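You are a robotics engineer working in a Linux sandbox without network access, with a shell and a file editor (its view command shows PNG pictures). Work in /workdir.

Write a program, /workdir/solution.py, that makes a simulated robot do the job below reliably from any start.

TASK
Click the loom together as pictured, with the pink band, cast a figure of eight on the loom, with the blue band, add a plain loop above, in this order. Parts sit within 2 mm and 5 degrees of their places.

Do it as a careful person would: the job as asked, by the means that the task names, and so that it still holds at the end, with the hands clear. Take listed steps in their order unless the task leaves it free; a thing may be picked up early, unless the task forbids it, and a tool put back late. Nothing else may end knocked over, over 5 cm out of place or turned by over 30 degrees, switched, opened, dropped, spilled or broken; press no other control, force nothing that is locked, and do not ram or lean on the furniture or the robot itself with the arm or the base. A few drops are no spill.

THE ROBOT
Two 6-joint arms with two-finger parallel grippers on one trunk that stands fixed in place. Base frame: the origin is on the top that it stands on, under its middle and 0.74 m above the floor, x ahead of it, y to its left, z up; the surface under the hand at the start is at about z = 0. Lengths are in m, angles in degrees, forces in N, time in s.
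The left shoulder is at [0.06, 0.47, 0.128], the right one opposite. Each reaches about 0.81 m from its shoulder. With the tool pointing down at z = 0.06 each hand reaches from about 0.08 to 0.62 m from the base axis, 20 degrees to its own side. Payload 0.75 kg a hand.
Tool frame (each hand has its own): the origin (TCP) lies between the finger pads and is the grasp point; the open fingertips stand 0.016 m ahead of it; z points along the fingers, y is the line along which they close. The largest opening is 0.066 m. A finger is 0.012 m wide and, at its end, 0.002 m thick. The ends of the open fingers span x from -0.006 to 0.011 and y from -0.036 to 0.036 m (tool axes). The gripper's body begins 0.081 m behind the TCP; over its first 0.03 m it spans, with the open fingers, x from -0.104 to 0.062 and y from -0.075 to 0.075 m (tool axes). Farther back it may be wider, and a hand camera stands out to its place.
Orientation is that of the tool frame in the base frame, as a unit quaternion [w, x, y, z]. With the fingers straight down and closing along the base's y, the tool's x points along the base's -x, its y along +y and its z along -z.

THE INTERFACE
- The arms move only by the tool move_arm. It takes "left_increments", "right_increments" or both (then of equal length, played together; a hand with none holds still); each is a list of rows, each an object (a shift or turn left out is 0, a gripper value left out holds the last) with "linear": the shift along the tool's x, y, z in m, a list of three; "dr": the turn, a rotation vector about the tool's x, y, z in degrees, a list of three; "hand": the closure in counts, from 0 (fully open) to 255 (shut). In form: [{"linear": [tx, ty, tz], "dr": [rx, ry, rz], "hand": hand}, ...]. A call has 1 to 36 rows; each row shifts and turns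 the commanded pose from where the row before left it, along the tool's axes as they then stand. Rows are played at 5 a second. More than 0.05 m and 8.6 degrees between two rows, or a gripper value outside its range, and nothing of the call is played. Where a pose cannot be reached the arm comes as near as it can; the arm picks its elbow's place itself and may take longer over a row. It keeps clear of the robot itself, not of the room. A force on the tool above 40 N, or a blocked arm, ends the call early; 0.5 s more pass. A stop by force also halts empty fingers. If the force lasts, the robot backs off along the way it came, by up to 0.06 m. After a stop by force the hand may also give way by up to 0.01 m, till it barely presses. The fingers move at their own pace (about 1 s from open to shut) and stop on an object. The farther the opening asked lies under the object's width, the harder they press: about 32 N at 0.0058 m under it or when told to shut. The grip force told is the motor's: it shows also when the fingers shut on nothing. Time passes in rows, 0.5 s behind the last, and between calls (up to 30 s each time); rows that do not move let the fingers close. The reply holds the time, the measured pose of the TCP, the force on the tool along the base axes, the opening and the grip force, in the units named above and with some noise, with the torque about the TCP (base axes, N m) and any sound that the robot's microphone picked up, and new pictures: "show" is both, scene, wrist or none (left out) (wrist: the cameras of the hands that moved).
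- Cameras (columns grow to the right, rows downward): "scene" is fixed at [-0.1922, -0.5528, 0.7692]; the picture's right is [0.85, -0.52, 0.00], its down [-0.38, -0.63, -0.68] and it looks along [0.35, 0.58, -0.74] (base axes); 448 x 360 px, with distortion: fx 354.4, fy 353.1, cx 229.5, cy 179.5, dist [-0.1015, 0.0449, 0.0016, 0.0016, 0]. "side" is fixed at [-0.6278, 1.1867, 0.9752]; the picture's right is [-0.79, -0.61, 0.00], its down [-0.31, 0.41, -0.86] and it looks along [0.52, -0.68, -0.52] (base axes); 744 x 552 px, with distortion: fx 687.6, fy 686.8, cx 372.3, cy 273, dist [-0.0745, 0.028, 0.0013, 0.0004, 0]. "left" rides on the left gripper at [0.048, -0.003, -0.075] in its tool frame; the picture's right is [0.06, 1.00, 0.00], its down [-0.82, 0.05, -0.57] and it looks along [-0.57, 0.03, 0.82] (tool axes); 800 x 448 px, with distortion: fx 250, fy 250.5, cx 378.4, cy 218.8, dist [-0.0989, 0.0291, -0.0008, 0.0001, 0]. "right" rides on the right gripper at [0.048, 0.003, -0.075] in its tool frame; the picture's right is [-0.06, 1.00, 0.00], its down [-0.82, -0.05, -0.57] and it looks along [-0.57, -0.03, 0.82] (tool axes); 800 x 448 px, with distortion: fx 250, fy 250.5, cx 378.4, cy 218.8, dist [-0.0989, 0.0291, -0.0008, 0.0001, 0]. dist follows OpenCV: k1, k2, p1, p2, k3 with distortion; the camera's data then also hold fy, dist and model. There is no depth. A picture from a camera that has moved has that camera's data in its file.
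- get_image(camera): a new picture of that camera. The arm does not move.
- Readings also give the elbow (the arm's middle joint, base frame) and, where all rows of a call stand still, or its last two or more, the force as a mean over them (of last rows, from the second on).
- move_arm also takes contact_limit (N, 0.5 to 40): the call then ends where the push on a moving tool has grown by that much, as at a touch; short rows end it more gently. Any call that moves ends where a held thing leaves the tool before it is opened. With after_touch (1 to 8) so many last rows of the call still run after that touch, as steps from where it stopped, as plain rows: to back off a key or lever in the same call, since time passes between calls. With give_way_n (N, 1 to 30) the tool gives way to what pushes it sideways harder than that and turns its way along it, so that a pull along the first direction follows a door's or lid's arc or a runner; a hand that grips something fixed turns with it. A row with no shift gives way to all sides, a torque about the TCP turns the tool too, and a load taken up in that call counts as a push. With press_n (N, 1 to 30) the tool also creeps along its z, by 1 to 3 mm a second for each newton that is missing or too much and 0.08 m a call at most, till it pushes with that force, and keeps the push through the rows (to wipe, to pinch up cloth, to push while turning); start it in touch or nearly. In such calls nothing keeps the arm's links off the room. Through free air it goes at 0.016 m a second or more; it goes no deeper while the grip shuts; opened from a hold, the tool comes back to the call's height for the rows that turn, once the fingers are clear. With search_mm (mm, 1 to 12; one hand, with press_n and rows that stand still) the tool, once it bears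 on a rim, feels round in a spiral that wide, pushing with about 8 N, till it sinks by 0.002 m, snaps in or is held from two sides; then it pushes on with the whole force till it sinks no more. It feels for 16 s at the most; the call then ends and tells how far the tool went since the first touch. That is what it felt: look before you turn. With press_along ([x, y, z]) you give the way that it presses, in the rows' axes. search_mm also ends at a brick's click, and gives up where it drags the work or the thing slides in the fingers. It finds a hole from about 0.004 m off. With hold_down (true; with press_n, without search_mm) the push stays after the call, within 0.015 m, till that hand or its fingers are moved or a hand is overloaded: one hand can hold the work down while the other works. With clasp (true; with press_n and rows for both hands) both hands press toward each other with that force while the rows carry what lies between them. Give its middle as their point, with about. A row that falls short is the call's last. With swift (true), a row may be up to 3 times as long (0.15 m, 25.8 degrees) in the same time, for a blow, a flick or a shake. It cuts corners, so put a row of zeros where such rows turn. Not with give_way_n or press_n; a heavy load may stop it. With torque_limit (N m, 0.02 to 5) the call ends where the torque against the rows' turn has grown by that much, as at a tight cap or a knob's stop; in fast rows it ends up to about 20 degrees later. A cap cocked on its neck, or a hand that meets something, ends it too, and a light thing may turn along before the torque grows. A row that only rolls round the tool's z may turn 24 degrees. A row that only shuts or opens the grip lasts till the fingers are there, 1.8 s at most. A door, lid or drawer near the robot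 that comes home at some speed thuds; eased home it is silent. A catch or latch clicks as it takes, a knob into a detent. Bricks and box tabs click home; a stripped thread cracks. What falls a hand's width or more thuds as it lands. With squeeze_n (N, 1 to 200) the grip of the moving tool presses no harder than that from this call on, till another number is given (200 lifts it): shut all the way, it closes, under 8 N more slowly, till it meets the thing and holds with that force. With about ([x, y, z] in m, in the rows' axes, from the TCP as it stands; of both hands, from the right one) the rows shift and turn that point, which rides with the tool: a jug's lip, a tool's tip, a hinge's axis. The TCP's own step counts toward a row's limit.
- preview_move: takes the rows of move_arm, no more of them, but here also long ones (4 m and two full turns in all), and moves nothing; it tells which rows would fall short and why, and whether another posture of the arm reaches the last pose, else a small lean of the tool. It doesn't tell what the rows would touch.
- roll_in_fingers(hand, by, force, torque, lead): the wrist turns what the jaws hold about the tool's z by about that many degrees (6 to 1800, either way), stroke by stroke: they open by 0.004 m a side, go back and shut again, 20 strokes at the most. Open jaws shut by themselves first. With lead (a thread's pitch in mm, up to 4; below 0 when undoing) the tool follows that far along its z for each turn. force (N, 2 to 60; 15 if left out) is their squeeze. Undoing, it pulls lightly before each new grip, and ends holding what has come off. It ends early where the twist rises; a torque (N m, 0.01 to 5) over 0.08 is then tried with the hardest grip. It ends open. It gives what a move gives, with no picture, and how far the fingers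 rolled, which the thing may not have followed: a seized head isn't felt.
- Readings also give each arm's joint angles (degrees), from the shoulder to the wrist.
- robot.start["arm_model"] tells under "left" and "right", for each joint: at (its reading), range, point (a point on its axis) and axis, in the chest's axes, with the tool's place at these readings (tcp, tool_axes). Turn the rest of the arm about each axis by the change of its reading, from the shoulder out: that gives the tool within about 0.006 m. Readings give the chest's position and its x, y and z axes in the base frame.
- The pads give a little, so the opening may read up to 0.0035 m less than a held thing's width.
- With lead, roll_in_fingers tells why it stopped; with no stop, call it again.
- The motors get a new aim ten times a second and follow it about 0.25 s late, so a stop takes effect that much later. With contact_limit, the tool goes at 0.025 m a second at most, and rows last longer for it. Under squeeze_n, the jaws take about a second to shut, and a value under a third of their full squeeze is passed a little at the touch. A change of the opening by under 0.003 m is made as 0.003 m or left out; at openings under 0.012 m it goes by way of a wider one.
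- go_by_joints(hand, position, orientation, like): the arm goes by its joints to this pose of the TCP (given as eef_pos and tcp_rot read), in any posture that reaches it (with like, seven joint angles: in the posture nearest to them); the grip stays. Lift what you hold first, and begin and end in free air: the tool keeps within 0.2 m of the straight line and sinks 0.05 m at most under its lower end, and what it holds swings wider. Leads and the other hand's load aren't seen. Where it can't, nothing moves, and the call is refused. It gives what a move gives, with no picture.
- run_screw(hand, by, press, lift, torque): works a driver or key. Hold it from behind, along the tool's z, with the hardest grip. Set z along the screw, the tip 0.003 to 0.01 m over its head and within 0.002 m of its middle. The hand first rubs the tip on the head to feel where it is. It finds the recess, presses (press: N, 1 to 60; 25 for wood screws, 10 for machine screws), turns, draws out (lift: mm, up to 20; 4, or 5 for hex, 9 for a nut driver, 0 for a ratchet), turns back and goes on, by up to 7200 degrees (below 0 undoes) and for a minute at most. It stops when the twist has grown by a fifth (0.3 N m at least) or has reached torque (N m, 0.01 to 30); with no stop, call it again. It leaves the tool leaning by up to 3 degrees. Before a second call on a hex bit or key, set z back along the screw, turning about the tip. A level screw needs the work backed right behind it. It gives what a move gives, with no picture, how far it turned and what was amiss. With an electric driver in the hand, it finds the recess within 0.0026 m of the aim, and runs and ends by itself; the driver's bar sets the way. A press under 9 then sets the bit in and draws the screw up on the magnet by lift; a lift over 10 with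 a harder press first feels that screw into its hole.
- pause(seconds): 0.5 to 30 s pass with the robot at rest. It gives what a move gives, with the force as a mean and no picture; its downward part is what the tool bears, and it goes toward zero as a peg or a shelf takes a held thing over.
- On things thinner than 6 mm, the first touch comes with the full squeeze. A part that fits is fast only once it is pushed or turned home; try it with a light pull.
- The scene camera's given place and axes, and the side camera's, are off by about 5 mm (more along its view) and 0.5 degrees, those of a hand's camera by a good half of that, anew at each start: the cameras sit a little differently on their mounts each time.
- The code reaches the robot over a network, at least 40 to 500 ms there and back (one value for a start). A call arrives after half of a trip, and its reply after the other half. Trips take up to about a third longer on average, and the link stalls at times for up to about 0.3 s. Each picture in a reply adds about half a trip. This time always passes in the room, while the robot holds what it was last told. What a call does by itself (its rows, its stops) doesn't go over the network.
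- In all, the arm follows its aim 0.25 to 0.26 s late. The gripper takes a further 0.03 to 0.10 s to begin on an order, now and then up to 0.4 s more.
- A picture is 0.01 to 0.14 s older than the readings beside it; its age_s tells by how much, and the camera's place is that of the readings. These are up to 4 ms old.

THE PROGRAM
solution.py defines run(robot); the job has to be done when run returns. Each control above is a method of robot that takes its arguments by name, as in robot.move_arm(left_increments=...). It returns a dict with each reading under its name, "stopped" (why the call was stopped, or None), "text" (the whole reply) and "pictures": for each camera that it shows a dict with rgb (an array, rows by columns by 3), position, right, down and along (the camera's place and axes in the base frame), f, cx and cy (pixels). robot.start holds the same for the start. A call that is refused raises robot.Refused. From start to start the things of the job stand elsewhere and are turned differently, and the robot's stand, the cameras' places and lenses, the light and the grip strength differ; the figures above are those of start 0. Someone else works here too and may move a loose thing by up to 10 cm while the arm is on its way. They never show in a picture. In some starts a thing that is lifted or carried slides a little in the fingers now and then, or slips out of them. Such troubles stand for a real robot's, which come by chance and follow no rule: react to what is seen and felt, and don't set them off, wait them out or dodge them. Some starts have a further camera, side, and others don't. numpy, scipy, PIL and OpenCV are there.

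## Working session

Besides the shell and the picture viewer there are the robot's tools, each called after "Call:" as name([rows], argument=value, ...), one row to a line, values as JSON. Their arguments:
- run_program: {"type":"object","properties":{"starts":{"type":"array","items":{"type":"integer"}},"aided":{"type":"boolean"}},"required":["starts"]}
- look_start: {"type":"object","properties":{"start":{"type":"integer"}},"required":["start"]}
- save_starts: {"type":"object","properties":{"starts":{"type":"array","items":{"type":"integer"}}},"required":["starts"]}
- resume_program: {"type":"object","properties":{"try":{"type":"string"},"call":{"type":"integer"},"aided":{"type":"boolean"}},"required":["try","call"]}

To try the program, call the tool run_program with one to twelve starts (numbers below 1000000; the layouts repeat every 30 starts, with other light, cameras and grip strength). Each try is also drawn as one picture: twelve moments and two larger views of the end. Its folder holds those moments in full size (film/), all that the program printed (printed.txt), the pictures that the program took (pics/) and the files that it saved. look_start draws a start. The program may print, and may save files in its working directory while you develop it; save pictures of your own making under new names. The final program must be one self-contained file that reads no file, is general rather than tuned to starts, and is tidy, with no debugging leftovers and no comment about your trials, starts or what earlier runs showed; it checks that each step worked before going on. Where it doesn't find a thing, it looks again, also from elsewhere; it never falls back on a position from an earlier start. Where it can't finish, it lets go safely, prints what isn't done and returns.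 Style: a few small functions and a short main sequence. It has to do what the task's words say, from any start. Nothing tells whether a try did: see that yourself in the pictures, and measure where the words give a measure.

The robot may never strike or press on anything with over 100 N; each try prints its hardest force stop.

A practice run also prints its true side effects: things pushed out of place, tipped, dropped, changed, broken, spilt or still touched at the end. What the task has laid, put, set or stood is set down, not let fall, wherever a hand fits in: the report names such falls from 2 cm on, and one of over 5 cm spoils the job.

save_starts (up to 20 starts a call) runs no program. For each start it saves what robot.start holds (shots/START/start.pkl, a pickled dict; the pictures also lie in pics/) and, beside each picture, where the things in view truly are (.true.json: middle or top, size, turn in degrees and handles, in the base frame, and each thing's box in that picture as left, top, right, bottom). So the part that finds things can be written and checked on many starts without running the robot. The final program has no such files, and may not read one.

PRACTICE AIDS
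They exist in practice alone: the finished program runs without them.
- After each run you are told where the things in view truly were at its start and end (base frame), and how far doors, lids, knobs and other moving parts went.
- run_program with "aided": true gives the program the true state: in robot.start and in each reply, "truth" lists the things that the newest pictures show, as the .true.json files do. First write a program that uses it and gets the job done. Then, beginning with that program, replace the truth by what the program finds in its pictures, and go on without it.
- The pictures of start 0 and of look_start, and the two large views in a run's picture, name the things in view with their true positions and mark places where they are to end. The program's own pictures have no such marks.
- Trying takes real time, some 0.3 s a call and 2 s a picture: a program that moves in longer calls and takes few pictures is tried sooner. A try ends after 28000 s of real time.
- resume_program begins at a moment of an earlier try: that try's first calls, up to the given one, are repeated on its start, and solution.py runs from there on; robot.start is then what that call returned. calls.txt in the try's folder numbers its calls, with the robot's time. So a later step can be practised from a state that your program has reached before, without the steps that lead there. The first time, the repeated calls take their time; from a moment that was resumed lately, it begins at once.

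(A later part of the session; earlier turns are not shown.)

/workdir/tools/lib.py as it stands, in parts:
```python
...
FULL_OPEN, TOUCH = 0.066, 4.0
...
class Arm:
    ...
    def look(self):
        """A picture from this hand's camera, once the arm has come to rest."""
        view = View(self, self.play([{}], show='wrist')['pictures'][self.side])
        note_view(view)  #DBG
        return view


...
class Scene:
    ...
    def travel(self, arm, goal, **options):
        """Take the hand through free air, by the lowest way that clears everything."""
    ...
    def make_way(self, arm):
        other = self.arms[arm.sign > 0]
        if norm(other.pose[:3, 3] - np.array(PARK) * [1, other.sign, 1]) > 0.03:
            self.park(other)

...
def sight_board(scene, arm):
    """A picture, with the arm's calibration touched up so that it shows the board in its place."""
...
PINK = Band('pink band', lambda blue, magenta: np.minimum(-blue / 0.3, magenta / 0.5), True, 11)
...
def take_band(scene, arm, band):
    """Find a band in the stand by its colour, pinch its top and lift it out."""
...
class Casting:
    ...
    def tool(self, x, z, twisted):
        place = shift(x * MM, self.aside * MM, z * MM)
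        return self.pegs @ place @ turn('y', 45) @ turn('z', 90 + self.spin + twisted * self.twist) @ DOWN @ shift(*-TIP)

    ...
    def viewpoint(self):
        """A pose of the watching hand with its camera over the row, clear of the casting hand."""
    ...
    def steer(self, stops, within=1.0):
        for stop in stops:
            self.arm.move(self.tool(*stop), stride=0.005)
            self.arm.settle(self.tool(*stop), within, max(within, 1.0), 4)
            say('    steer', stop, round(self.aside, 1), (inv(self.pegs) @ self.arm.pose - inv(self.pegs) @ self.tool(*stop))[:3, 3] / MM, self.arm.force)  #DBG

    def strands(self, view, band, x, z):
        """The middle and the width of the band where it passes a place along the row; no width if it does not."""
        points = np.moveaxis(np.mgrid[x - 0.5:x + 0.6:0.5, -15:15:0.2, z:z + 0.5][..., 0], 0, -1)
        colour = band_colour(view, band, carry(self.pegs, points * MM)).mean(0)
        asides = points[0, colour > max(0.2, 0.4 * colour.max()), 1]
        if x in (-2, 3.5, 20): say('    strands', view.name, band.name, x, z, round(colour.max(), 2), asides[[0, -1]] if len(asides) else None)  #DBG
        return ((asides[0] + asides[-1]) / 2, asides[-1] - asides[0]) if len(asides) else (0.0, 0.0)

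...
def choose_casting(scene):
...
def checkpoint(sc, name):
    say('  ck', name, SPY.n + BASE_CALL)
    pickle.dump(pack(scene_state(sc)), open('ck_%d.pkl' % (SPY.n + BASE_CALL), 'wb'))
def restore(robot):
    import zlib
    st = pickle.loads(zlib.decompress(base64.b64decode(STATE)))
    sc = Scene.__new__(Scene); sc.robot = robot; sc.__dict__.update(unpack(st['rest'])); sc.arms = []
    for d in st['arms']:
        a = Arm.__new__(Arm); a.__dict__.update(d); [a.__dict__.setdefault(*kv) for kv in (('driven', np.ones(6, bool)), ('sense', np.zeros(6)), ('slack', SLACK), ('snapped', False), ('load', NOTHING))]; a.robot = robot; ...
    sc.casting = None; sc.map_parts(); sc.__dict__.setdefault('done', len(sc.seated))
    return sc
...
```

```bash
cd /workdir; cat src/60_bands.py src/70_main.py dev/hooks.py tools/build.py tools/common.py
```

```text
# ---------------------------------------------------------------- the bands

# How a band shows in a picture's tints, whether it is crossed, and how far down the pegs it goes (mm).
Band = namedtuple('Band', 'name shade crossed depth')
PINK = Band('pink band', lambda blue, magenta: np.minimum(-blue / 0.3, magenta / 0.5), True, 11)
BLUE = Band('blue band', lambda blue, magenta: np.minimum((blue - 0.55) / 0.4, (0.25 - magenta) / 0.2), False, 6)
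RING, RING_MIDDLE, PINCH = 8.3 * MM, 15 * MM, 2.5 * MM
SEAT, ROW = 13.6 * MM, 16.7 * MM


def band_colour(view, band, points):
    """How clearly a picture shows the band's colour at these rows of points (0 to 1)."""
    return sample(np.float32(np.clip(band.shade(*view.tints()), 0, 1)), view.project(points))


def pinch(scene, arm, ring):
    """A tool pose that takes the top of a standing ring, whose axis is its frame's x, by its faces."""
    for bend, lean, yaw in product((60, 45, 30), (0, 12, 24, 36, -12, -24), (90, -90)):
        pose = ring @ turn('x', lean) @ shift(z=RING - PINCH) @ turn('z', yaw) @ DOWN @ shift(*-TIP)
        if all(scene.allows(arm, shift(z=z) @ pose, margin=4) for z in (0, 0.05)) and arm.solve(pose)[2] > bend:
            return pose
    raise Trouble('the band stand is out of reach')


def take_band(scene, arm, band):
    """Find a band in the stand by its colour, pinch its top and lift it out."""
    ring, outline = scene.board @ shift(STAND, 0, RING_MIDDLE), carry(turn('y', 90), circle(0, 9.3, 0, 40))
    for height, along in ((0.05, 45), (0.025, 5)):
        scene.travel(arm, shift(z=height) @ pinch(scene, arm, ring), opening=0.03)
        places = np.mgrid[-6:6.1:0.5, -along:along:0.5, :1].reshape(3, -1).T * MM
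        scores = band_colour(arm.look(), band, carry(ring, places[:, None] + outline)).mean(1)
        if scores.max() < 0.15:
            raise Trouble('the %s is not in the stand' % band.name)
        ring = ring @ shift(*places[scores > 0.85 * scores.max()].mean(0))
        say('  ring', VIEWS[-1].name, round(scores.max(), 2), step_between(scene.board @ shift(STAND, 0, RING_MIDDLE), ring)[:2])  #DBG
    arm.grip(0.014)
    descend(arm, pinch(scene, arm, ring))
    arm.grip(0)
    arm.load = TIP[None] + [0, 0, 2 * RING]
    rise(arm, 0.04)


class Casting:
    """The last two pegs of a row: one hand casts on them, leaning outward, while the other watches along the row.

    Places are in mm from the top of the inner peg: x toward the outer peg, y aside and z up.
    """

    def __init__(self, scene, arm, row, spin, twist):
        self.scene, self.arm, self.watcher = scene, arm, scene.arms[arm.sign > 0]
        self.pegs = scene.board @ flat(row, 0.09 * arm.sign, 90 * arm.sign, SEAT + PEG_TOP * MM)
        self.spin, self.twist, self.aside = spin, twist, 0.0

    def tool(self, x, z, twisted):
        place = shift(x * MM, self.aside * MM, z * MM)
        return self.pegs @ place @ turn('y', 45) @ turn('z', 90 + self.spin + twisted * self.twist) @ DOWN @ shift(*-TIP)

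    def is_possible(self):
        poses = [self.tool(*stop) for stop in ((3, 30, 0), (2, 4, 0), (12, 5, 0.33), (12, 5, 0.67), (27, -11, 1), (38, 20, 1))]
        return (all(self.scene.allows(self.arm, pose, margin=4) for pose in poses)
                and abs(np.diff([self.arm.solve(pose)[5] for pose in poses])).max() < 90 and self.viewpoint() is not None)

    def viewpoint(self):
        """A pose of the watching hand with its camera over the row, clear of the casting hand."""
        sights = carry(self.pegs, np.array([[x, y, 0] for x in (-10, 28) for y in (-10, 10)]) * MM)
        hull = np.r_[HAND_HULL, finger_points(FULL_OPEN)]
        for back, tilt, yaw in product((0.03, 0.045, 0.06), (20, 35, 50, 5), (180, 160, 200, 135, 225, 90, 270)):
            place = shift(-back, 0, 0.11) @ turn('y', -tilt) @ turn('z', yaw) @ DOWN @ shift(*-self.watcher.mount[:3, 3])
            if (carry(place, hull)[:, 0].max() < -0.015 and self.scene.allows(self.watcher, self.pegs @ place, 0.02, 4)
                    and self.watcher.sees(self.pegs @ place, sights).all()):
                return self.pegs @ place
        return None

    def steer(self, stops, within=1.0):
        for stop in stops:
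            self.arm.move(self.tool(*stop), stride=0.005)
            self.arm.settle(self.tool(*stop), within, max(within, 1.0), 4)
            say('    steer', stop, round(self.aside, 1), (inv(self.pegs) @ self.arm.pose - inv(self.pegs) @ self.tool(*stop))[:3, 3] / MM, self.arm.force)  #DBG

    def strands(self, view, band, x, z):
        """The middle and the width of the band where it passes a place along the row; no width if it does not."""
        points = np.moveaxis(np.mgrid[x - 0.5:x + 0.6:0.5, -15:15:0.2, z:z + 0.5][..., 0], 0, -1)
        colour = band_colour(view, band, carry(self.pegs, points * MM)).mean(0)
        asides = points[0, colour > max(0.2, 0.4 * colour.max()), 1]
        if x in (-2, 3.5, 20): say('    strands', view.name, band.name, x, z, round(colour.max(), 2), asides[[0, -1]] if len(asides) else None)  #DBG
        return ((asides[0] + asides[-1]) / 2, asides[-1] - asides[0]) if len(asides) else (0.0, 0.0)

    def is_on(self, view, band):
        """Whether the band's strands part round both pegs, and cross between them if they should."""
        middles, widths = np.transpose([self.strands(view, band, x, -0.8 * band.depth) for x in range(2, 19, 2)])
        say('    on', view.name, band.name, middles.round(1), widths.round(1))  #DBG
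        parted = min(widths[:3].max(), widths[-3:].max()) > 4.8 and widths[2:-2].all() and np.median(abs(middles)) < 1.2
        return parted and (widths[2:-2].min() < 3.5 if band.crossed else np.median(widths) > 6)

    def hook(self, band):
        """Hang the band on the inner peg, twist it if need be, and stretch it over the outer peg."""
        self.steer([(3, 14, 0)])
        middle, width = self.strands(sight_board(self.scene, self.watcher), band, -2, 9)
        if not width:
            raise Trouble('the %s was lost' % band.name)
        self.aside -= middle * (width > 10)
        self.steer([(2, 4, 0), (12, 4, 0)])
        self.aside = 0.0
        self.steer([(12, 5, share / 3) for share in (1, 2, 3) if band.crossed], 2.0)
        self.steer([(27, 4, band.crossed)])

    def lower(self, band):
        """Centre the stretched band and lower it behind the outer peg; tells whether it went round both."""
        for _ in range(4):
            view = self.watcher.look()
            middle, width = self.strands(view, band, 20, 2)
            if not width or not self.strands(view, band, 3.5, -3)[1]:
                return False
            if abs(middle) > 0.7:
                self.aside -= middle * 27 / 20
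            else:
                self.steer([(27, -3, band.crossed), (27, -band.depth, band.crossed)], 0.7)
                if self.is_on(self.watcher.look(), band):
                    return True
            self.steer([(27, 4, band.crossed)], 0.7)
        return False

    def lay(self, band):
        """Cast the band that the hand holds, and let go of it."""
        for attempt in range(4):
            self.scene.travel(self.arm, self.tool(3, 30, 0))
            if attempt == 0:
                sight_board(self.scene, self.arm)
                self.scene.travel(self.watcher, self.viewpoint(), opening=FULL_OPEN)
                checkpoint(self.scene, 'band in hand')  #DBG
            self.hook(band)
            if self.lower(band):
                self.arm.grip(0.004)
                self.arm.load = NOTHING
                low = -band.depth
                return self.steer([(31, low + 1, band.crossed), (38, low + 6, band.crossed), (38, 20, band.crossed)], 3.0)
            self.steer([(27, 14, band.crossed), (15, 30, band.crossed)], 3.0)
        raise Trouble('the %s did not go round the pegs' % band.name)


def choose_casting(scene):
    turns = (0, 180), (15, 165), (-15, 180), (15, 150), (-30, 180), (30, 150)
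    for (spin, twist), row, sense in product(turns, (ROW, -ROW), (1, -1)):
        casting = Casting(scene, scene.arms[1], row, spin * sense, twist * sense)
        if casting.is_possible():
            return casting
    raise Trouble('no two pegs are within reach')


def cast(scene, band):
    """Take a band from the stand and lay it round the two pegs."""
    scene.map_parts()
    scene.casting = casting = scene.casting or choose_casting(scene)
    say(band.name, casting.arm.side, casting.spin, casting.twist, (inv(scene.board) @ casting.pegs)[:2, 3] / MM); EXTRA['A'] = casting.pegs  #DBG
    scene.make_way(casting.arm)
    take_band(scene, casting.arm, band)
    casting.lay(band)
    view = casting.watcher.look()
    if not all(casting.is_on(view, laid) for laid in {PINK, band}):
        raise Trouble('the %s does not lie as it should' % band.name)


# ---------------------------------------------------------------- the job

JOB = ([('cross piece %d' % (n + 1), fill_seat, Cross, flat(0, y, 0, SEAT))
        for n, y in enumerate((0.09, 0.03, -0.03, -0.09))]
       + [('peg bar %d' % (n + 1), fill_seat, Bar, flat(x, y, -90, SEAT))
          for n, (x, y) in enumerate(((ROW, 0.06), (ROW, -0.06), (-ROW, 0.06), (-ROW, -0.06)))]
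       + [('the pink figure of eight', cast, PINK), ('the blue loop', cast, BLUE)])


def run(robot):
    scene, left = Scene(robot), list(JOB)
    try:
        find_parts(scene, scene.prepare()[:12])
        if STATE: left = left[scene.done:]  #DBG
        say('found', [(p.name[0], p.pose[:2, 3] * 1e3) for p in scene.loose])  #DBG
        while left:
            scene.done = len(JOB) - len(left); checkpoint(scene, 'before ' + left[0][0])  #DBG
            _, step, *details = left[0]
            step(scene, *details)
            left.pop(0)
    except (Trouble, robot.Refused) as trouble:
        print('Stopped, as %s. Not done: %s.' % (trouble, ', '.join(name for name, *_ in left)))
    for arm in scene.arms:
        scene.park(arm)

# ================= dev hooks
import pickle, time, copy, traceback, base64
np.set_printoptions(precision=2, suppress=True, linewidth=200)
VAR = [0.25, 0.5, 0.5]; TRACE = []; VIEWS = []; CALLS = []; EXTRA = {}; TRUTH = []
def say(*a):
    with open('dbg.txt', 'a') as f: print(*a, file=f)
def trouble_seen(scene, arm, trouble):
    print('TROUBLE', SPY.n + BASE_CALL, trouble, 'w=%.4f' % arm.width); say('TROUBLE', SPY.n + BASE_CALL, trouble, arm.width, arm.pose[:3, 3] / MM, arm.reply['text'][-300:] if arm.reply['stopped'] else '')
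    checkpoint(scene, 'trouble')
class Spy:
    def __init__(s, r): s.r = r; s.start = r.start; s.Refused = r.Refused; s.n = 0; s.pics = {}; s.t = 0
    def __getattr__(s, k):
        f = getattr(s.r, k)
        def g(**kw):
            o = f(**kw); s.n += 1; s.t = o.get('t', s.t)
            if 'truth' in o: s.truth = o['truth']; TRUTH.append((s.n, o['truth']))
            for c in o.get('pictures', {}): s.pics[c] = s.pics.get(c, 0) + 1
            CALLS.append((k, kw, {a: b for a, b in o.items() if a not in ('pictures',)}))
            if o.get('stopped') or 'sound' in o.get('text', '') or 'heard' in o.get('text', ''):
                say('   [call %d t=%s]' % (s.n + BASE_CALL, s.t), o.get('stopped'), [l for l in o['text'].split('\n') if 'sound' in l or 'heard' in l])
            return o
        return g
def note_view(v):
    v.name = '%s%d' % (v.arm.side[0], SPY.pics[v.arm.side]); v.call = SPY.n
    VIEWS.append(v)
    if len(VIEWS) > 60: VIEWS[-60].rgb = VIEWS[-60].rgb if getattr(VIEWS[-60], 'keep', 0) or len(VIEWS) < 100 else None
def note_calibration(scene, sights, views):
    EXTRA['sights'] = [(v.name, own, seen, w) for v, own, seen, w in sights]
def arm_state(a): return {k: v for k, v in a.__dict__.items() if k not in ('robot', 'reply', 'open_view')}
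def scene_state(sc): return dict(arms=[arm_state(a) for a in sc.arms], rest={k: v for k, v in sc.__dict__.items() if k not in ('robot', 'arms', 'casting')})
def pack(st):
    r = st['rest']; r.pop('heights'); r['fixed'] = np.float16(r['fixed'])
    for k in ('loose', 'seated'): r[k] = [(type(p).__name__, p.__dict__) for p in r[k]]
    return st
def unpack(r):
    r['fixed'] = r['heights'] = np.float64(r['fixed'])
    for k in ('loose', 'seated'):
        L = []
        for n, d in r[k]:
            p = globals()[n].__new__(globals()[n]); p.__dict__.update(d); L.append(p)
        r[k] = L
    return r
def checkpoint(sc, name):
    say('  ck', name, SPY.n + BASE_CALL)
    pickle.dump(pack(scene_state(sc)), open('ck_%d.pkl' % (SPY.n + BASE_CALL), 'wb'))
def restore(robot):
    import zlib
    st = pickle.loads(zlib.decompress(base64.b64decode(STATE)))
    sc = Scene.__new__(Scene); sc.robot = robot; sc.__dict__.update(unpack(st['rest'])); sc.arms = []
    for d in st['arms']:
        a = Arm.__new__(Arm); a.__dict__.update(d); [a.__dict__.setdefault(*kv) for kv in (('driven', np.ones(6, bool)), ('sense', np.zeros(6)), ('slack', SLACK), ('snapped', False), ('load', NOTHING))]; a.robot = robot; a.reply = robot.start; sc.arms.append(a); a.open_view = View(a, robot.get_image(camera=a.side)['pictures'][a.side]); a.open_view.width = FULL_OPEN
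    sc.casting = None; sc.map_parts(); sc.__dict__.setdefault('done', len(sc.seated))
    return sc
_run = globals().get("run")
def run(robot):
    global SPY
    SPY = Spy(robot); t0 = time.process_time()
    if STATE:
        g = globals(); cls, fp = Scene, find_parts
        def once(*a): g['find_parts'] = fp
        def make(r):
            g['Scene'] = cls; sc = restore(r); cls.prepare = lambda s: []; g['find_parts'] = once; return sc
        if not globals().get('OWN_RESTORE'): g['Scene'] = make
    try: _run(SPY)
    except BaseException: traceback.print_exc(file=__import__('sys').stdout); print('CRASH')
    vs = [dict({k: x for k, x in v.__dict__.items() if k not in ('rgb', 'arm', 'free', 'last') and not k.startswith('_')}, arm=arm_state(v.arm)) for v in VIEWS]
    pickle.dump(dict(trace=TRACE, views=vs, calls=CALLS, extra=EXTRA, truth=TRUTH), open('log.pkl', 'wb'))
    print('cpu %.0f calls %d t %.0f' % (time.process_time() - t0, SPY.n, SPY.t))
import sys,glob,re,base64,zlib
# build.py final | build.py dev [mainfile] [checkpoint.pkl]
mode=sys.argv[1]
parts=sorted(glob.glob('/workdir/src/*.py'))
main=sys.argv[2] if len(sys.argv)>2 and sys.argv[2]!='-' else None
s=''.join(open(p).read() for p in parts)
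if mode=='final':
    s=''.join(l for l in s.splitlines(True) if '#DBG' not in l)
    s=re.sub(r'\n{4,}','\n\n\n',s).rstrip()+'\n'
else:
    if main: s+='\n'+open(main).read()
    s+=open('/workdir/dev/hooks.py').read()
    if len(sys.argv)>3:
        s+="\nSTATE=%r\nBASE_CALL=%d\n"%(base64.b64encode(zlib.compress(open(sys.argv[3],'rb').read())).decode(),int(re.findall(r'ck_(\d+)',sys.argv[3])[0]))
    else: s+="\nSTATE=None\nBASE_CALL=0\n"
compile(s,'solution.py','exec')
open('/workdir/solution.py' if mode!='lib' else '/workdir/tools/lib.py','w').write(s)
import sys, pickle, glob, json, os
sys.path.insert(0, '/workdir/tools')
import numpy as np, cv2
import lib
from lib import *
np.set_printoptions(precision=2, suppress=True, linewidth=200)
def rundir(r):
    return '/workdir/runs/' + r if os.path.isdir('/workdir/runs/' + r) else sorted(glob.glob('/workdir/runs/%s*' % r))[-1]
def loadrun(r):
    d = rundir(r)
    log = pickle.load(open(d + '/log.pkl', 'rb'))
    pics = {s[0]: [f for f in sorted(glob.glob(d + '/pics/*_%s.png' % s), key=lambda f: int(os.path.basename(f).split('_')[0])) if not os.path.basename(f).startswith('000_')] for s in ('left', 'right')}
    for k in pics:
        n = sum(st['name'][0] == k for st in log['views'])
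        if log['views'] and len(pics[k]) > n and log.get('resumed', True): pics[k] = pics[k][len(pics[k]) - max([int(st['name'][1:]) for st in log['views'] if st['name'][0] == k] or [0]):]
    views = {}
    for st in log['views']:
        v = View.__new__(View); v.__dict__.update(st)
        a = Arm.__new__(Arm); a.__dict__.update(st['arm']); v.arm = a
        v.file = pics[v.name[0]][int(v.name[1:]) - 1]
        v.rgb = cv2.imread(v.file)[..., ::-1].astype(np.float32)
        views[v.name] = v
    return log, views
def loadck(r, n=None):
    d = rundir(r)
    fs = sorted(glob.glob(d + '/ck_*.pkl'), key=lambda f: int(f.split('_')[-1][:-4]))
    st = pickle.load(open(fs[-1] if n is None else (d + '/ck_%d.pkl' % n if n > 20 else fs[n]), 'rb'))
    sc = Scene.__new__(Scene); sc.loose = []; sc.seated = []; sc.__dict__.update(unpack(st['rest']) if 'fixed' in st['rest'] else st['rest']); sc.arms = []
    for x in st['arms']:
        a = Arm.__new__(Arm); a.__dict__.update(x); sc.arms.append(a)
    return sc
def ortho(v, frame, x0, x1, y0, y1, z, res, pose=None):
    X, Y = np.meshgrid(np.arange(x1, x0, -res), np.arange(y1, y0, -res), indexing='ij')
    uv = np.float32(v.project(carry(frame, np.stack([X, Y, X * 0 + z], -1)), pose))
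    return cv2.remap(v.rgb, uv[..., 0], uv[..., 1], cv2.INTER_CUBIC)
def save(name, im):
    cv2.imwrite('/workdir/v/' + name + '.png', np.clip(im, 0, 255).astype(np.uint8)[..., ::-1] if im.ndim == 3 else np.clip(im, 0, 255).astype(np.uint8))
def tile(ims, n, labels=None):
    ims = [np.ascontiguousarray(np.clip(i if i.ndim == 3 else np.dstack([i] * 3), 0, 255).astype(np.uint8)) for i in ims]
    if labels is not None:
        for i, l in zip(ims, labels): cv2.putText(i, str(l), (3, 13), 0, 0.45, (255, 0, 0), 1)
    H = max(i.shape[0] for i in ims) + 2; W = max(i.shape[1] for i in ims) + 2
    ims = [cv2.copyMakeBorder(i, 0, H - i.shape[0], 0, W - i.shape[1], 0) for i in ims]
    while len(ims) % n: ims.append(ims[0] * 0)
    return np.vstack([np.hstack(ims[i:i + n]) for i in range(0, len(ims), n)])
def crop(v, centre, half, scale, pts=None, pose=None, rot=True):
    """crop round a 3D point (or pixel), enlarged, with 3D points drawn"""
    c = v.project(np.array(centre, float), pose) if len(centre) == 3 else np.array(centre, float)
    hx, hy = (half, half) if np.isscalar(half) else half
    M = np.array([[scale, 0, (hx - c[0]) * scale], [0, scale, (hy - c[1]) * scale]], float)
    im = np.clip(cv2.warpAffine(v.rgb, M, (int(2 * hx * scale), int(2 * hy * scale)), flags=cv2.INTER_CUBIC), 0, 255).astype(np.uint8)
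    if pts is not None:
        for p in v.project(np.array(pts, float), pose):
            q = M @ np.r_[p, 1]; cv2.circle(im, (int(round(q[0] * 16)), int(round(q[1] * 16))), 16, (0, 255, 0), -1, cv2.LINE_AA, 4)
    return np.ascontiguousarray(im[::-1, ::-1]) if rot else im
def recal(r):
    """re-run the calibration of a run offline; gives scene and views sharing its arms"""
    log, V = loadrun(r); sc = loadck(r, 0)
    for a in sc.arms:
        a.offsets = np.zeros(6); a.stand = np.eye(4)
    A = {a.side: a for a in sc.arms}
    for v in V.values(): v.arm = A[v.arm.side]
    n = max(i for i, v in enumerate(V.values()) if v.name in [s[0] for s in log['extra']['sights']])
    views = list(V.values())[:n + 1]
    for v in V.values(): v.pose = v.arm.pose_at(v.joints) @ v.arm.mount
    sc.calibrate(views)
    for v in V.values(): v.pose = v.arm.pose_at(v.joints) @ v.arm.mount
    return log, V, sc, views
RUNS = ['013_start0'] + ['014_start%d' % i for i in (1, 3, 9, 12, 14, 17, 21, 25)]
def cached(r):
    f = '/workdir/v/cal_%s.pkl' % r
    if not os.path.exists(f):
        log, V, sc, views = recal(r)
        for v in V.values(): v.rgb = np.uint8(v.rgb)
        pickle.dump((log, V, sc, views), open(f, 'wb'))
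    log, V, sc, views = pickle.load(open(f, 'rb'))
    for v in V.values(): v.rgb = np.float32(v.rgb)
    sc.loose = []; sc.seated = []
    return log, V, sc, views
```

View /workdir/start0/pics/000_side.png

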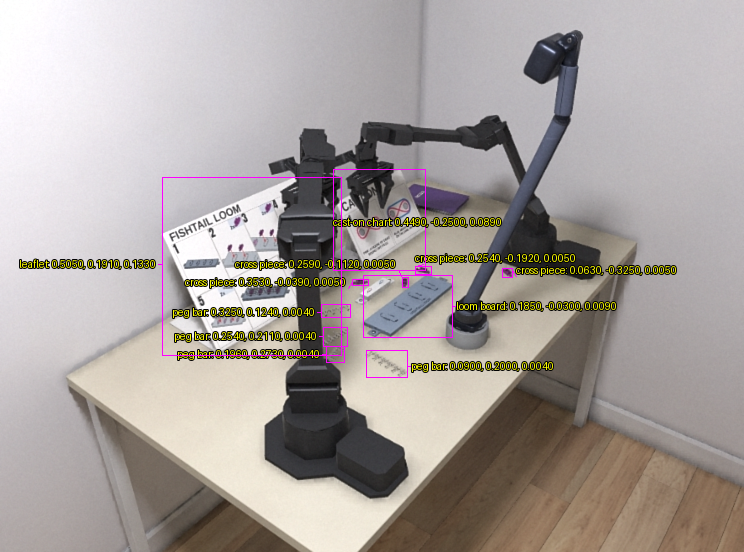

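```bash
cd /workdir; cat tools/t48.py; cat dev/m14.py; cat tools/t53.py; cat tools/band.py tools/show.py tools/truth.py; ls runs | tail -30; ls v | head -80
```

```text
from common import *
log,V,sc,views=cached('013_start0'); sc=loadck('026_start0',478); sc.casting=None
for a in sc.arms:
    a.open_view=[v for v in views if v.arm.side==a.side][0]; a.tweak=np.eye(4)
for x in (0.135,0.185,0.235,0.285):
    o=''
    for y in (-0.13,-0.08,-0.03,0.02,0.07):
        sc.board=shift(x,y); sc.fixed=np.zeros_like(sc.fixed)
        for ahead,half,top in FITTINGS: raise_box(sc.fixed,sc.board@shift(ahead),half,top)
        for a,b,r,top in FIXTURES: sc.fixed[np.hypot(MAP[...,0]-a,abs(MAP[...,1])-b)<r]=top
        raise_box(sc.fixed,sc.board,(0.022,0.115),0.037); sc.heights=sc.fixed
        try:
            c=choose_casting(sc); P=inv(c.pegs)@c.viewpoint(); cam=P@c.watcher.mount
            lean=[np.degrees(np.arccos(-pinch(sc,c.arm,sc.board@shift(STAND,s,RING_MIDDLE))[2,2])).round() for s in (0.026,-0.026)]
            o+=' | %s %d %d r%+.0f cam%.0f tilt%.0f J6 %.0f lean%s'%(c.arm.side[0],c.spin,c.twist,(c.pegs[0,3]-x)*1e3,cam[0,3]*1e3,np.degrees(np.arccos(-P[2,2])),c.watcher.solve(c.viewpoint())[5],int(max(lean)))
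        except Trouble as t: o+=' | '+str(t)
    print(x,o)
OWN_RESTORE=True
def run(robot):
    sc=restore(robot); c=choose_casting(sc); EXTRA['A']=c.pegs; arm=c.arm
    sight_board(sc,c.watcher)
    def shot(): c.watcher.look(); return VIEWS[-1]
    tw=0
    for i,(zh,xt,zt,pics) in enumerate([(4,12,5,1),(4,12,5,0),(1,15,4,1),(1,15,4,0),(1,12,3,0),(1,12,3,0),(1,18,5,0),(1,18,5,0),(0,22,5,0),(0,22,5,0)]):
        a,b=tw,1-tw; names=[]
        c.aside=0
        c.steer([(3,20,a)],2); c.steer([(2,zh,a),(10,zh+1,a),(xt,zt,a)],0.8)
        if pics: names.append(shot().name)
        for s in (0.25,0.5,0.75,1):
            c.steer([(xt,zt,a+(b-a)*s)],1.5)
            if pics: names.append(shot().name)
        f=arm.force
        c.steer([(27,4,b)]); v=shot()
        print((zh,xt,zt),a,names,v.name,np.round(c.strands(v,PINK,3.5,-3),1),np.round(c.strands(v,PINK,20,2),1),f)
        c.steer([(27,16,b),(15,30,b)],3); tw=b
from common import *
import time
S=pickle.load(open('/workdir/v/barset.pkl','rb'))
def grain(view,k=3.0,sig=0.6):
    gy,gx=np.gradient(cv2.GaussianBlur(np.log(view.rgb.mean(-1)+8),(0,0),sig))
    power=gx*gx+gy*gy
    free=cv2.erode(view.free,np.ones((3,3)))
    return np.dstack([gx*gx-gy*gy,2*gx*gy])*(free/(power+k*k*np.median(power)))[...,None],free
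def edges(eye):
    rows=[]
    for x,radius,bottom,top in BAR_CYLINDERS:
        kind={4.4:0,2.6:10,3.3:20}[radius]
        rims=[(radius,bottom,0),(radius,top,1)]+[(BORE,bottom,2),(BORE,top,3)]*(x not in PEGS)
        rows+=[(point,np.cross([0,0,1],point-[x*MM,0,0]),[kind+c]*3) for size,z,c in rims for point in circle(x,size,z,24) if z<20 or point[0]/MM<x+1]
        across=np.cross([0,0,1],eye-[x*MM,0,0])
        rows+=[(np.array([x,0,z])*MM+side*radius*MM*across/norm(across),[0,0,MM],[kind+4]*3) for side in (-1,1) for z in np.arange(bottom+0.5,top,1)]
    points,tangents,cls=np.transpose(rows,(1,0,2))
    rays=points[:,None]/MM+np.arange(0.5,30)[:,None]*((eye-points)/norm(eye-points,axis=1)[:,None])[:,None]
    seen=np.ones(len(points),bool)
    for x,radius,bottom,top in BAR_CYLINDERS:
        off=np.hypot(rays[...,0]-x,rays[...,1])
        seen&=~((off<radius-0.1)&(off>(BORE+0.1)*(x not in PEGS))&(rays[...,2]>bottom)&(rays[...,2]<top)).any(1)
    return points,tangents,cls[:,0].astype(int),seen
def fit(view,guess,doubt,G,detail=False,n=2500):
    Z,free=G
    P,T,cls,seen=edges(inv(guess)[:3]@view.pose[:,3])
    def dirs(P,T):
        al=view.project(carry(guess,P+0.05*T))-view.project(carry(guess,P)); al/=norm(al,axis=1,keepdims=True)
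        return np.c_[al[:,1]**2-al[:,0]**2,-2*al[:,0]*al[:,1]]
    D=dirs(P,T); points,d=P[seen],D[seen]
    rng=np.random.default_rng(0); steps=rng.normal(size=(n,6)); doubt=np.asarray(doubt,float)
    for blur,spread,thin in ((1.6,0.8,3),(1.2,0.4,2),(0.9,0.2,1),(0.9,0.1,1),(0.9,0,1)):
        im=np.float32(np.dstack([cv2.GaussianBlur(Z,(0,0),blur),free]))
        mv=steps*doubt*UNITS
        found=sample(im,view.project(points[::thin]@Rotation.from_rotvec(mv[:,3:]).as_matrix().transpose(0,2,1)+mv[:,None,:3],inv(guess)@view.pose))
        sc=(found[...,:2]*d[::thin]).sum((1,2))/np.maximum(found[...,2].sum(1),0.4*len(points[::thin]))
        o=np.argsort(0.002*(steps**2).sum(1)-sc)[:20]; best=steps[o[0]],sc[o[0]]
        steps=np.r_[steps[o],np.repeat(steps[o],12,0)+rng.normal(size=(240,6))*np.minimum(spread/doubt,0.5)]
    pose=guess@nudge(best[0]*doubt)
    f=sample(im,view.project(carry(pose,points+np.array([0,-5,5])[:,None,None]*[MM,0,0])))
    sc=(f[...,:2]*d).sum(1).sum(1)/np.maximum(f[...,2].sum(1),0.4*len(points)); best=best[0],sc[0]-sc[1:].mean()
    if detail:
        f=sample(im,view.project(carry(pose,P))[None])[0]; r=(f[:,:2]*D).sum(1)
        return pose,best[1],{(c,s):r[(cls==c)&(seen==s)&(f[:,2]>0.9)].mean() for c in set(cls) for s in (True,False) if ((cls==c)&(seen==s)&(f[:,2]>0.9)).sum()>5}
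    return pose,best[1]
if __name__=='__main__':
  import collections; R=collections.defaultdict(list); t0=time.time()
  for name,what,kind,v,pose,old in S:
    v.rgb=np.float32(v.rgb); G=grain(v)
    doubt=resting(pose,2,2) if kind!='up' else [1.5,1.5,1.5,1.5,1.5,1.5]
    p,s,det=fit(v,pose,doubt,G,True)
    R[what,kind].append((s,old,step_between(pose,p),det))
  print(time.time()-t0)
  for k,L in R.items():
    print(k,'score',np.percentile([l[0] for l in L],[0,10,50,100]),'step mean',np.mean([l[2] for l in L],0),'sd',np.std([l[2] for l in L],0))
    ks=sorted({c for l in L for c in l[3]},key=lambda c:(not c[1],c[0])); print('   ',' '.join('%d%s:%.2f'%(c[0],'' if c[1] else 'h',np.mean([l[3][c] for l in L if c in l[3]])) for c in ks))
"""band.py run names [scale] [ncol] [half]: crops round the two pegs"""
from common import *
log,V=loadrun(sys.argv[1]); sc=loadck('026_start0',478)
names=list(V) if sys.argv[2]=='all' else sys.argv[2].split(',')
scale=float(sys.argv[3]) if len(sys.argv)>3 else 4; n=int(sys.argv[4]) if len(sys.argv)>4 else 3
half=eval(sys.argv[5]) if len(sys.argv)>5 else (65,40)
A = log['extra'].get('A', sc.board @ flat(0.0167, -0.09, -90, 0.0373))
pts=carry(A,np.concatenate([circle(x,3.3,0) for x in (0,20)]))
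ims=[crop(V[k],carry(A,[0.010,0,-0.003]),half,scale,pts) for k in names]
save('a',tile(ims,n,names))
"""show.py run name1,name2.. [half] [scale] [ncol]: crops round the fingertips"""
from common import *
log,V=loadrun(sys.argv[1])
names=list(V) if sys.argv[2]=='all' else sys.argv[2].split(',')
half=eval(sys.argv[3]) if len(sys.argv)>3 else 80
scale=float(sys.argv[4]) if len(sys.argv)>4 else 2.5
n=int(sys.argv[5]) if len(sys.argv)>5 else 4
ims=[]
for k in names:
    v=V[k]; c=v.project(np.array([0.003,0,0.019]),v.arm.mount)
    ims.append(crop(v,c,half,scale) if half else v.rgb[::-1,::-1])
save('a',tile(ims,n,names))
import json,glob
def things(s):
    T={}
    for f in glob.glob(f'/workdir/shots/{s%30}/pics/*.true.json'):
        for t in json.load(open(f))['things']: T[(t['name'],tuple(t['centre']))]=t
    return list(T.values())
019_start0
020_start0
021_start0
022_start0
023_start0
024_start0
025_start0
026_start0
027_start0
028_start0
029_start0
030_start0
031_start0
032_start0
033_start0
034_start0
035_start0
036_start1
036_start2
036_start3
036_start4
036_start5
036_start6
037_start1
037_start2
037_start3
037_start4
037_start5
037_start7
038_start4
a.png
b.png
bars.pkl
barset.pkl
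c.png
cal5.pkl
cal5b.pkl
cal_013_start0.pkl
cal_014_start1.pkl
cal_014_start12.pkl
cal_014_start14.pkl
cal_014_start17.pkl
cal_014_start21.pkl
cal_014_start25.pkl
cal_014_start3.pkl
cal_014_start9.pkl
cross.pkl
fing.pkl
glob.pkl
glob2.pkl
m.png
m1.png
m2.png
o.txt
survey.txt
```

```bash
cd /workdir; python tools/build.py lib -; cd tools; time python t48.py
```

```text
0.135  | r 15 -180 r+17 cam-45 tilt35 J6 166 lean0 | r 0 -180 r+17 cam-45 tilt35 J6 162 lean0 | r 0 -180 r+17 cam-45 tilt35 J6 157 lean0 | r 0 -180 r+17 cam-45 tilt35 J6 151 lean12 | r 15 -180 r+17 cam-45 tilt35 J6 142 lean24
0.185  | r 0 -180 r+17 cam-45 tilt35 J6 159 lean0 | r 0 -180 r+17 cam-45 tilt35 J6 154 lean0 | r 0 -180 r+17 cam-45 tilt35 J6 147 lean0 | r 0 -180 r+17 cam-45 tilt35 J6 139 lean12 | r 15 -180 r+17 cam-45 tilt35 J6 130 lean24
0.235  | r 0 -180 r+17 cam-45 tilt35 J6 154 lean0 | r 0 -180 r+17 cam-45 tilt35 J6 147 lean0 | r 0 -180 r+17 cam-45 tilt35 J6 140 lean12 | r 0 -180 r+17 cam-45 tilt35 J6 131 lean24 | r 15 -180 r+17 cam-45 tilt35 J6 122 lean36
0.285  | r 0 -180 r+17 cam-45 tilt35 J6 151 lean0 | r 0 -180 r+17 cam-45 tilt35 J6 143 lean0 | r 0 -180 r+17 cam-45 tilt35 J6 135 lean12 | r 0 -180 r+17 cam-45 tilt35 J6 126 lean24 | r 15 -180 r+17 cam-45 tilt35 J6 117 lean36
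real	0m2.203s
user	0m1.517s
sys	0m0.482s
```

```bash
cd /workdir; cat > dev/m15.py <<'EOF'
OWN_RESTORE=True
def run(robot):
    sc=restore(robot); c=choose_casting(sc); EXTRA['A']=c.pegs; arm=c.arm
    sc.make_way(arm); take_band(sc,arm,PINK)
    sc.travel(arm,c.tool(3,30,0)); sight_board(sc,arm)
    sc.travel(c.watcher,c.viewpoint(),opening=FULL_OPEN)
    checkpoint(sc,'band in hand')
    sight_board(sc,c.watcher)
    def shot(): c.watcher.look(); return VIEWS[-1]
    tw=0
    for i,(zh,xt,zt,pics) in enumerate([(4,12,5,1),(4,12,5,0),(3,15,4,1),(3,15,4,0),(3,18,4,1),(3,18,4,0),(3,22,4,0),(3,22,4,0),(3,25,4,0),(3,25,4,0)]):
        a,b=tw,1-tw; names=[]
        c.aside=0
        c.steer([(3,20,a)],2); c.steer([(2,zh,a),(10,zh+1,a),(xt,zt,a)],0.8)
        if pics: names.append(shot().name)
        for s in (0.25,0.5,0.75,1):
            c.steer([(xt,zt,a+(b-a)*s)],1.5)
            if pics: names.append(shot().name)
        f=arm.force
        c.steer([(27,4,b)]); v=shot()
        print((zh,xt,zt),a,names,v.name,np.round(c.strands(v,PINK,3.5,-3),1),np.round(c.strands(v,PINK,20,2),1),f)
        c.steer([(27,16,b),(15,30,b)],3); tw=b
EOF
python tools/build.py dev dev/m15.py runs/037_start5/ck_525.pkl
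```

```text
(no output)
```

Call:
resume_program(try="037_start5", call=525, aided=true)

```text
start 5: the program ran to its end; ended at 1118 s after 198 calls; force stops 0; side effects: peg bar is still touched; picture: runs/039_start5/film.png
truly, at the start (base frame, m): cross piece middle [0.336, -0.202, 0.005], turned -152.0 degrees; cross piece middle [0.384, -0.126, 0.005], turned 164.0 degrees; cross piece middle [0.388, 0.143, 0.005], turned -76.0 degrees; cross piece middle [0.431, -0.176, 0.005], turned -40.0 degrees; peg bar middle [0.087, 0.13, 0.004], turned -131.0 degrees; peg bar middle [0.232, 0.246, 0.004], turned 150.0 degrees; peg bar middle [0.256, 0.353, 0.004], turned 11.0 degrees; peg bar middle [0.386, 0.21, 0.004], turned -13.0 degrees; loom board middle [0.285, 0.02, 0.009], turned -90.0 degrees; cast-on chart middle [0.549, -0.2, 0.089], turned -90.0 degrees; leaflet middle [0.598, 0.263, 0.133], turned -93.0 degrees
truly, at the end (base frame, m): cross piece middle [0.285, 0.05, 0.019], turned 90.0 degrees; cross piece middle [0.285, -0.01, 0.019], turned 89.0 degrees; cross piece middle [0.285, 0.11, 0.019], turned 90.0 degrees; cross piece middle [0.285, -0.07, 0.019], turned -90.0 degrees; peg bar middle [0.268, -0.04, 0.026], turned -90.0 degrees; peg bar middle [0.302, -0.04, 0.026], turned -90.0 degrees; peg bar middle [0.268, 0.08, 0.026], turned -90.0 degrees; peg bar middle [0.302, 0.08, 0.026], turned -90.0 degrees; pink band middle [0.302, -0.076, 0.05]; loom board middle [0.285, 0.02, 0.009], turned -90.0 degrees; cast-on chart middle [0.549, -0.2, 0.089], turned -90.0 degrees; leaflet middle [0.598, 0.263, 0.133], turned -93.0 degrees
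(4, 12, 5) 0 ['l3', 'l4', 'l5', 'l6', 'l7'] l8 [-1.1  8.6] [-1.5  3.8] [-0.6 -0.1 -1.4]
(4, 12, 5) 1 [] l9 [0. 0.] [ 1.3 15. ] [ 1.   0.5 -1. ]
(3, 15, 4) 0 ['l10', 'l11', 'l12', 'l13', 'l14'] l15 [-0.3  6.6] [-0.8  4.4] [-0.8 -1.  -2.4]
(3, 15, 4) 1 [] l16 [0. 0.] [ 1.  15.2] [-1.9 -2.3  1.5]
(3, 18, 4) 0 ['l17', 'l18', 'l19', 'l20', 'l21'] l22 [-0.4  7.2] [-0.3  4.6] [ 0.1  0.4 -2.2]
(3, 18, 4) 1 [] l23 [0. 0.] [ 0.5 15.4] [-0.1  0.3 -2.7]
(3, 22, 4) 0 [] l24 [-0.4  6.8] [-0.9  4.6] [ 1.1 -0.2 -2.8]
(3, 22, 4) 1 [] l25 [0. 0.] [ 1.  15.6] [-0.8 -2.  -0.3]
(3, 25, 4) 0 [] l26 [-0.3  7.4] [-0.5  4.2] [ 0.4  0.8 -2.8]
(3, 25, 4) 1 [] l27 [-0.1  7. ] [0.4 4.4] [1.4 1.6 0.8]
cpu 3 calls 198 t 1118
```

```bash
cd /workdir/tools; python band.py 039_start5 l3,l4,l5,l6,l7,l8,l9,l16,l17,l18,l19,l20,l21,l22,l23,l24,l25,l27 4 6 "(36,52)"
```

```text
(no output)
```

View /workdir/v/a.png

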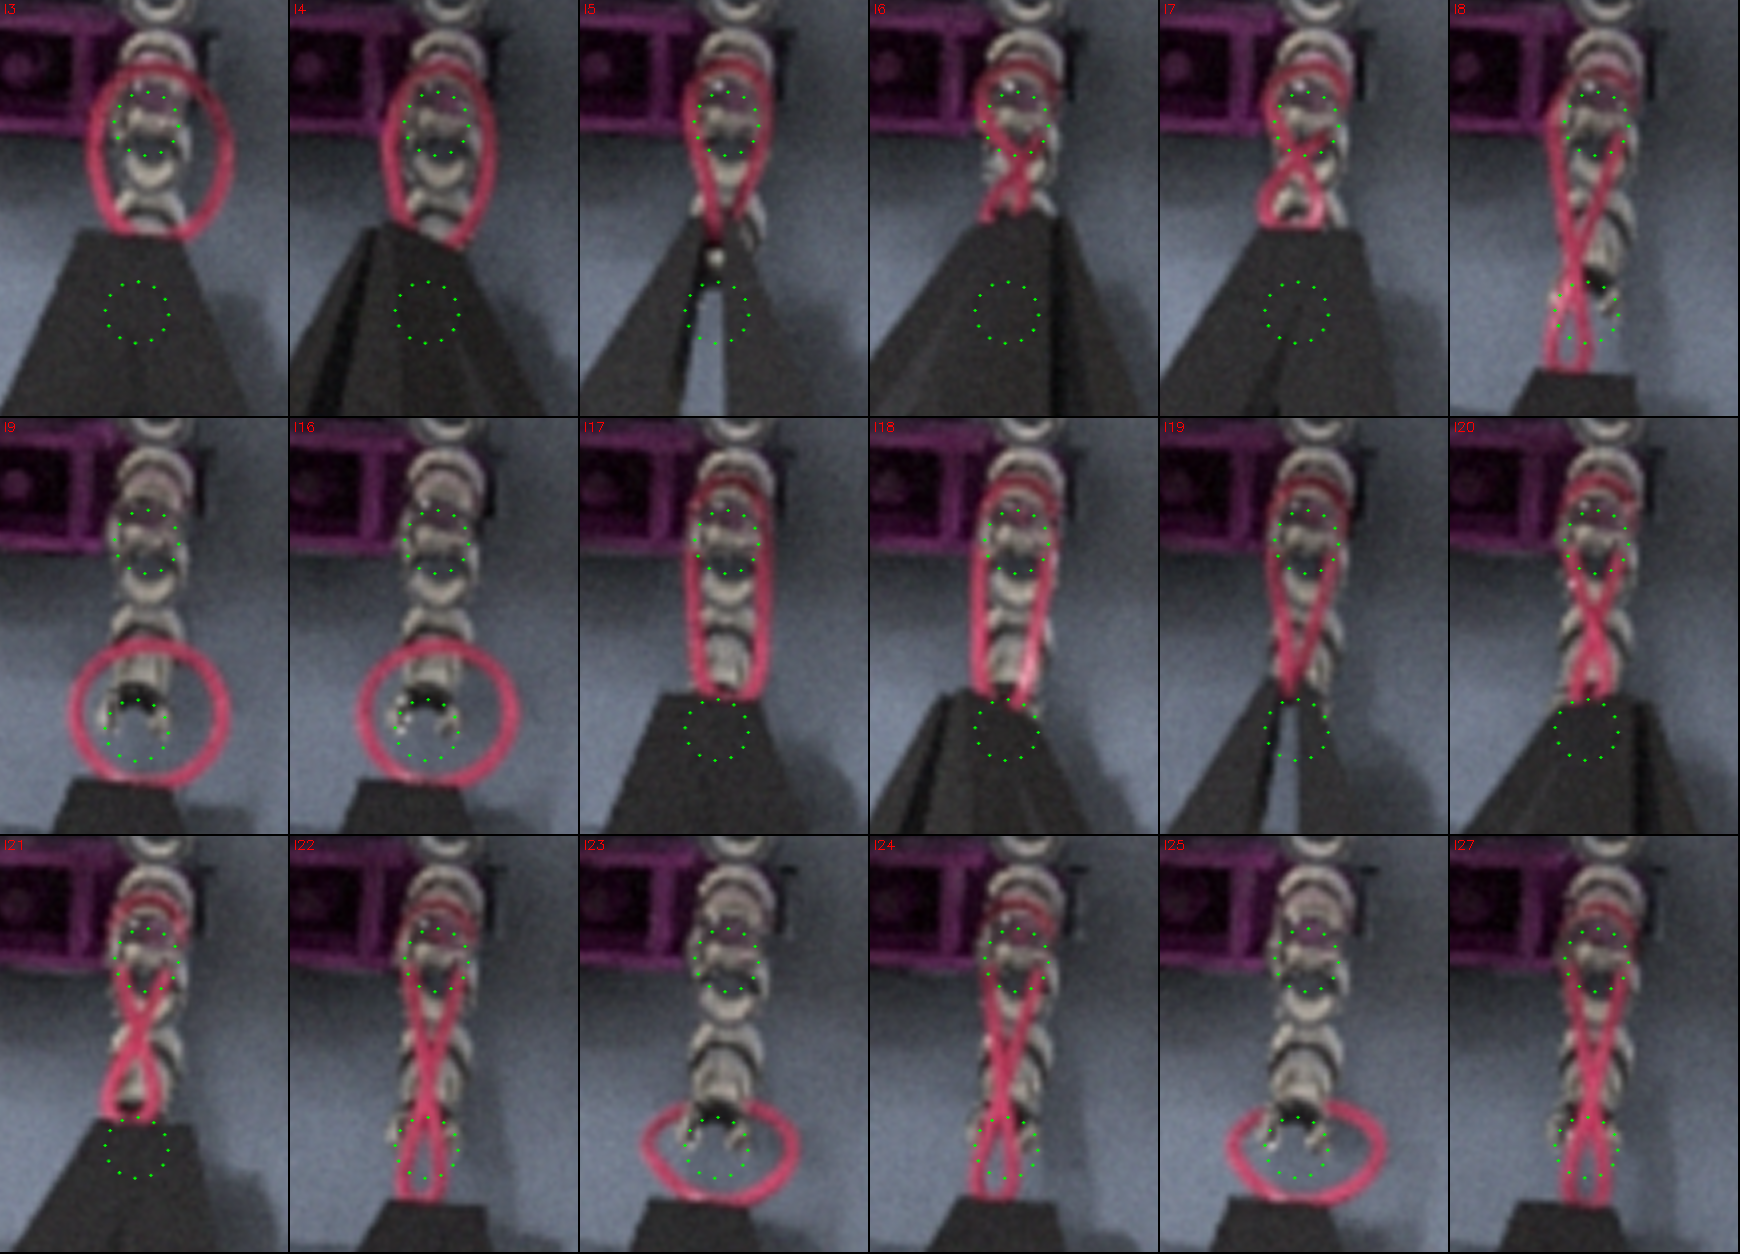

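```bash
cd /workdir; cat > dev/m16.py <<'EOF'
OWN_RESTORE=True
def run(robot):
    sc=restore(robot); c=choose_casting(sc); EXTRA['A']=c.pegs; arm=c.arm
    sc.make_way(arm); take_band(sc,arm,PINK); arm.look()
    sc.travel(arm,c.tool(3,30,0)); sight_board(sc,arm)
    sc.travel(c.watcher,c.viewpoint(),opening=FULL_OPEN)
    sight_board(sc,c.watcher)
    def shot(): c.watcher.look(); return VIEWS[-1]
    tw=0
    for i,(zh,xt,zt,pics) in enumerate([(3,18,4,1),(3,18,4,1)]):
        a,b=tw,1-tw; names=[]
        c.aside=0
        for stop in [(3,20,a),(2,zh,a),(10,zh+1,a),(xt,zt,a)]+[(xt,zt,a+(b-a)*s) for s in (0.33,0.67,1)]+[(27,4,b)]:
            c.steer([stop],0.8); names.append(shot().name)
        v=VIEWS[-1]
        print((zh,xt,zt),a,names,v.name,np.round(c.strands(v,PINK,3.5,-3),1),np.round(c.strands(v,PINK,20,2),1))
        c.steer([(27,16,b),(15,30,b)],3); tw=b; shot(); arm.look()
EOF
python tools/build.py dev dev/m16.py runs/037_start5/ck_525.pkl
```

```text
(no output)
```

Call:
resume_program(try="037_start5", call=525, aided=true)

```text
start 5: the program ran to its end; ended at 903 s after 79 calls; force stops 0; side effects: peg bar is still touched; picture: runs/040_start5/film.png
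truly, at the start (base frame, m): cross piece middle [0.336, -0.202, 0.005], turned -152.0 degrees; cross piece middle [0.384, -0.126, 0.005], turned 164.0 degrees; cross piece middle [0.388, 0.143, 0.005], turned -76.0 degrees; cross piece middle [0.431, -0.176, 0.005], turned -40.0 degrees; peg bar middle [0.087, 0.13, 0.004], turned -131.0 degrees; peg bar middle [0.232, 0.246, 0.004], turned 150.0 degrees; peg bar middle [0.256, 0.353, 0.004], turned 11.0 degrees; peg bar middle [0.386, 0.21, 0.004], turned -13.0 degrees; loom board middle [0.285, 0.02, 0.009], turned -90.0 degrees; cast-on chart middle [0.549, -0.2, 0.089], turned -90.0 degrees; leaflet middle [0.598, 0.263, 0.133], turned -93.0 degrees
truly, at the end (base frame, m): cross piece middle [0.285, 0.05, 0.019], turned 90.0 degrees; cross piece middle [0.285, -0.01, 0.019], turned 89.0 degrees; cross piece middle [0.285, 0.11, 0.019], turned 90.0 degrees; cross piece middle [0.285, -0.07, 0.019], turned -90.0 degrees; peg bar middle [0.268, -0.04, 0.026], turned -90.0 degrees; peg bar middle [0.302, -0.04, 0.026], turned -90.0 degrees; peg bar middle [0.268, 0.08, 0.026], turned -90.0 degrees; peg bar middle [0.302, 0.08, 0.026], turned -90.0 degrees; pink band middle [0.303, -0.079, 0.062]; loom board middle [0.285, 0.02, 0.009], turned -90.0 degrees; cast-on chart middle [0.549, -0.2, 0.089], turned -90.0 degrees; leaflet middle [0.598, 0.263, 0.133], turned -93.0 degrees
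(3, 18, 4) 0 ['l3', 'l4', 'l5', 'l6', 'l7', 'l8', 'l9', 'l10'] l10 [-0.2  6.8] [-0.5  7.4]
(3, 18, 4) 1 ['l12', 'l13', 'l14', 'l15', 'l16', 'l17', 'l18', 'l19'] l19 [0.1 6.6] [1.8 8.4]
cpu 2 calls 79 t 903
```

```bash
cd /workdir/tools; python band.py 040_start5 l2,l3,l4,l5,l6,l7,l8,l9,l10,l11,l12,l13,l14,l15,l16,l17,l18,l19 3 9 "(36,70)"; grep steer ../runs/040_start5/dbg.txt
```

```text
    steer (3, 20, 0) 0 [-0.42  0.05  0.  ] [ 3.6  3.8 -0.9]
    steer (2, 3, 0) 0 [-0.7   0.21  0.33] [ 0.9  0.5 -0.5]
    steer (10, 4, 0) 0 [-0.55 -0.02 -0.25] [1.7 2.3 0.2]
    steer (18, 4, 0) 0 [ 0.42 -0.57  0.01] [ 3.1  3.5 -2.5]
    steer (18, 4, 0.33) 0 [ 0.51 -0.32  0.36] [ 1.4  2.7 -1.7]
    steer (18, 4, 0.67) 0 [-0.16  0.11 -0.29] [0.4 1.6 0.3]
    steer (18, 4, 1) 0 [ 0.34 -0.18 -0.92] [ 1.4  2.6 -2.7]
    steer (27, 4, 1) 0 [ 0.68  0.39 -0.01] [ 0.7  1.1 -0.9]
    steer (27, 16, 1) 0 [-1.17 -0.23  0.37] [ 0.9  2.5 -2.7]
    steer (15, 30, 1) 0 [ 2.01 -0.41 -2.97] [-0.1  0.8 -3.6]
    steer (3, 20, 1) 0 [ 0.24 -0.62 -0.04] [1.7 1.3 0. ]
    steer (2, 3, 1) 0 [ 0.54 -0.26  0.11] [ 0.5 -0.1  1.5]
    steer (10, 4, 1) 0 [-0.13  0.25  0.56] [-1.7 -1.2 -0.2]
    steer (18, 4, 1) 0 [0.1  0.67 0.22] [-0.7 -1.3 -0.3]
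    steer (18, 4, 0.6699999999999999) 0 [ 0.02 -0.18  0.14] [1.2 1.5 0.1]
    steer (18, 4, 0.32999999999999996) 0 [-0.22  0.26  0.89] [-2.4 -0.9  0.6]
    steer (18, 4, 0) 0 [ 0.24  0.01 -0.62] [-2.1 -2.3  0.6]
    steer (27, 4, 0) 0 [-0.63  0.09 -0.32] [ 1.1  2.3 -1.6]
    steer (27, 16, 0) 0 [ 1.05 -1.07 -1.79] [ 0.2  2.  -3.4]
    steer (15, 30, 0) 0 [ 1.09 -0.78 -1.44] [ 0.   0.2 -4.2]
```

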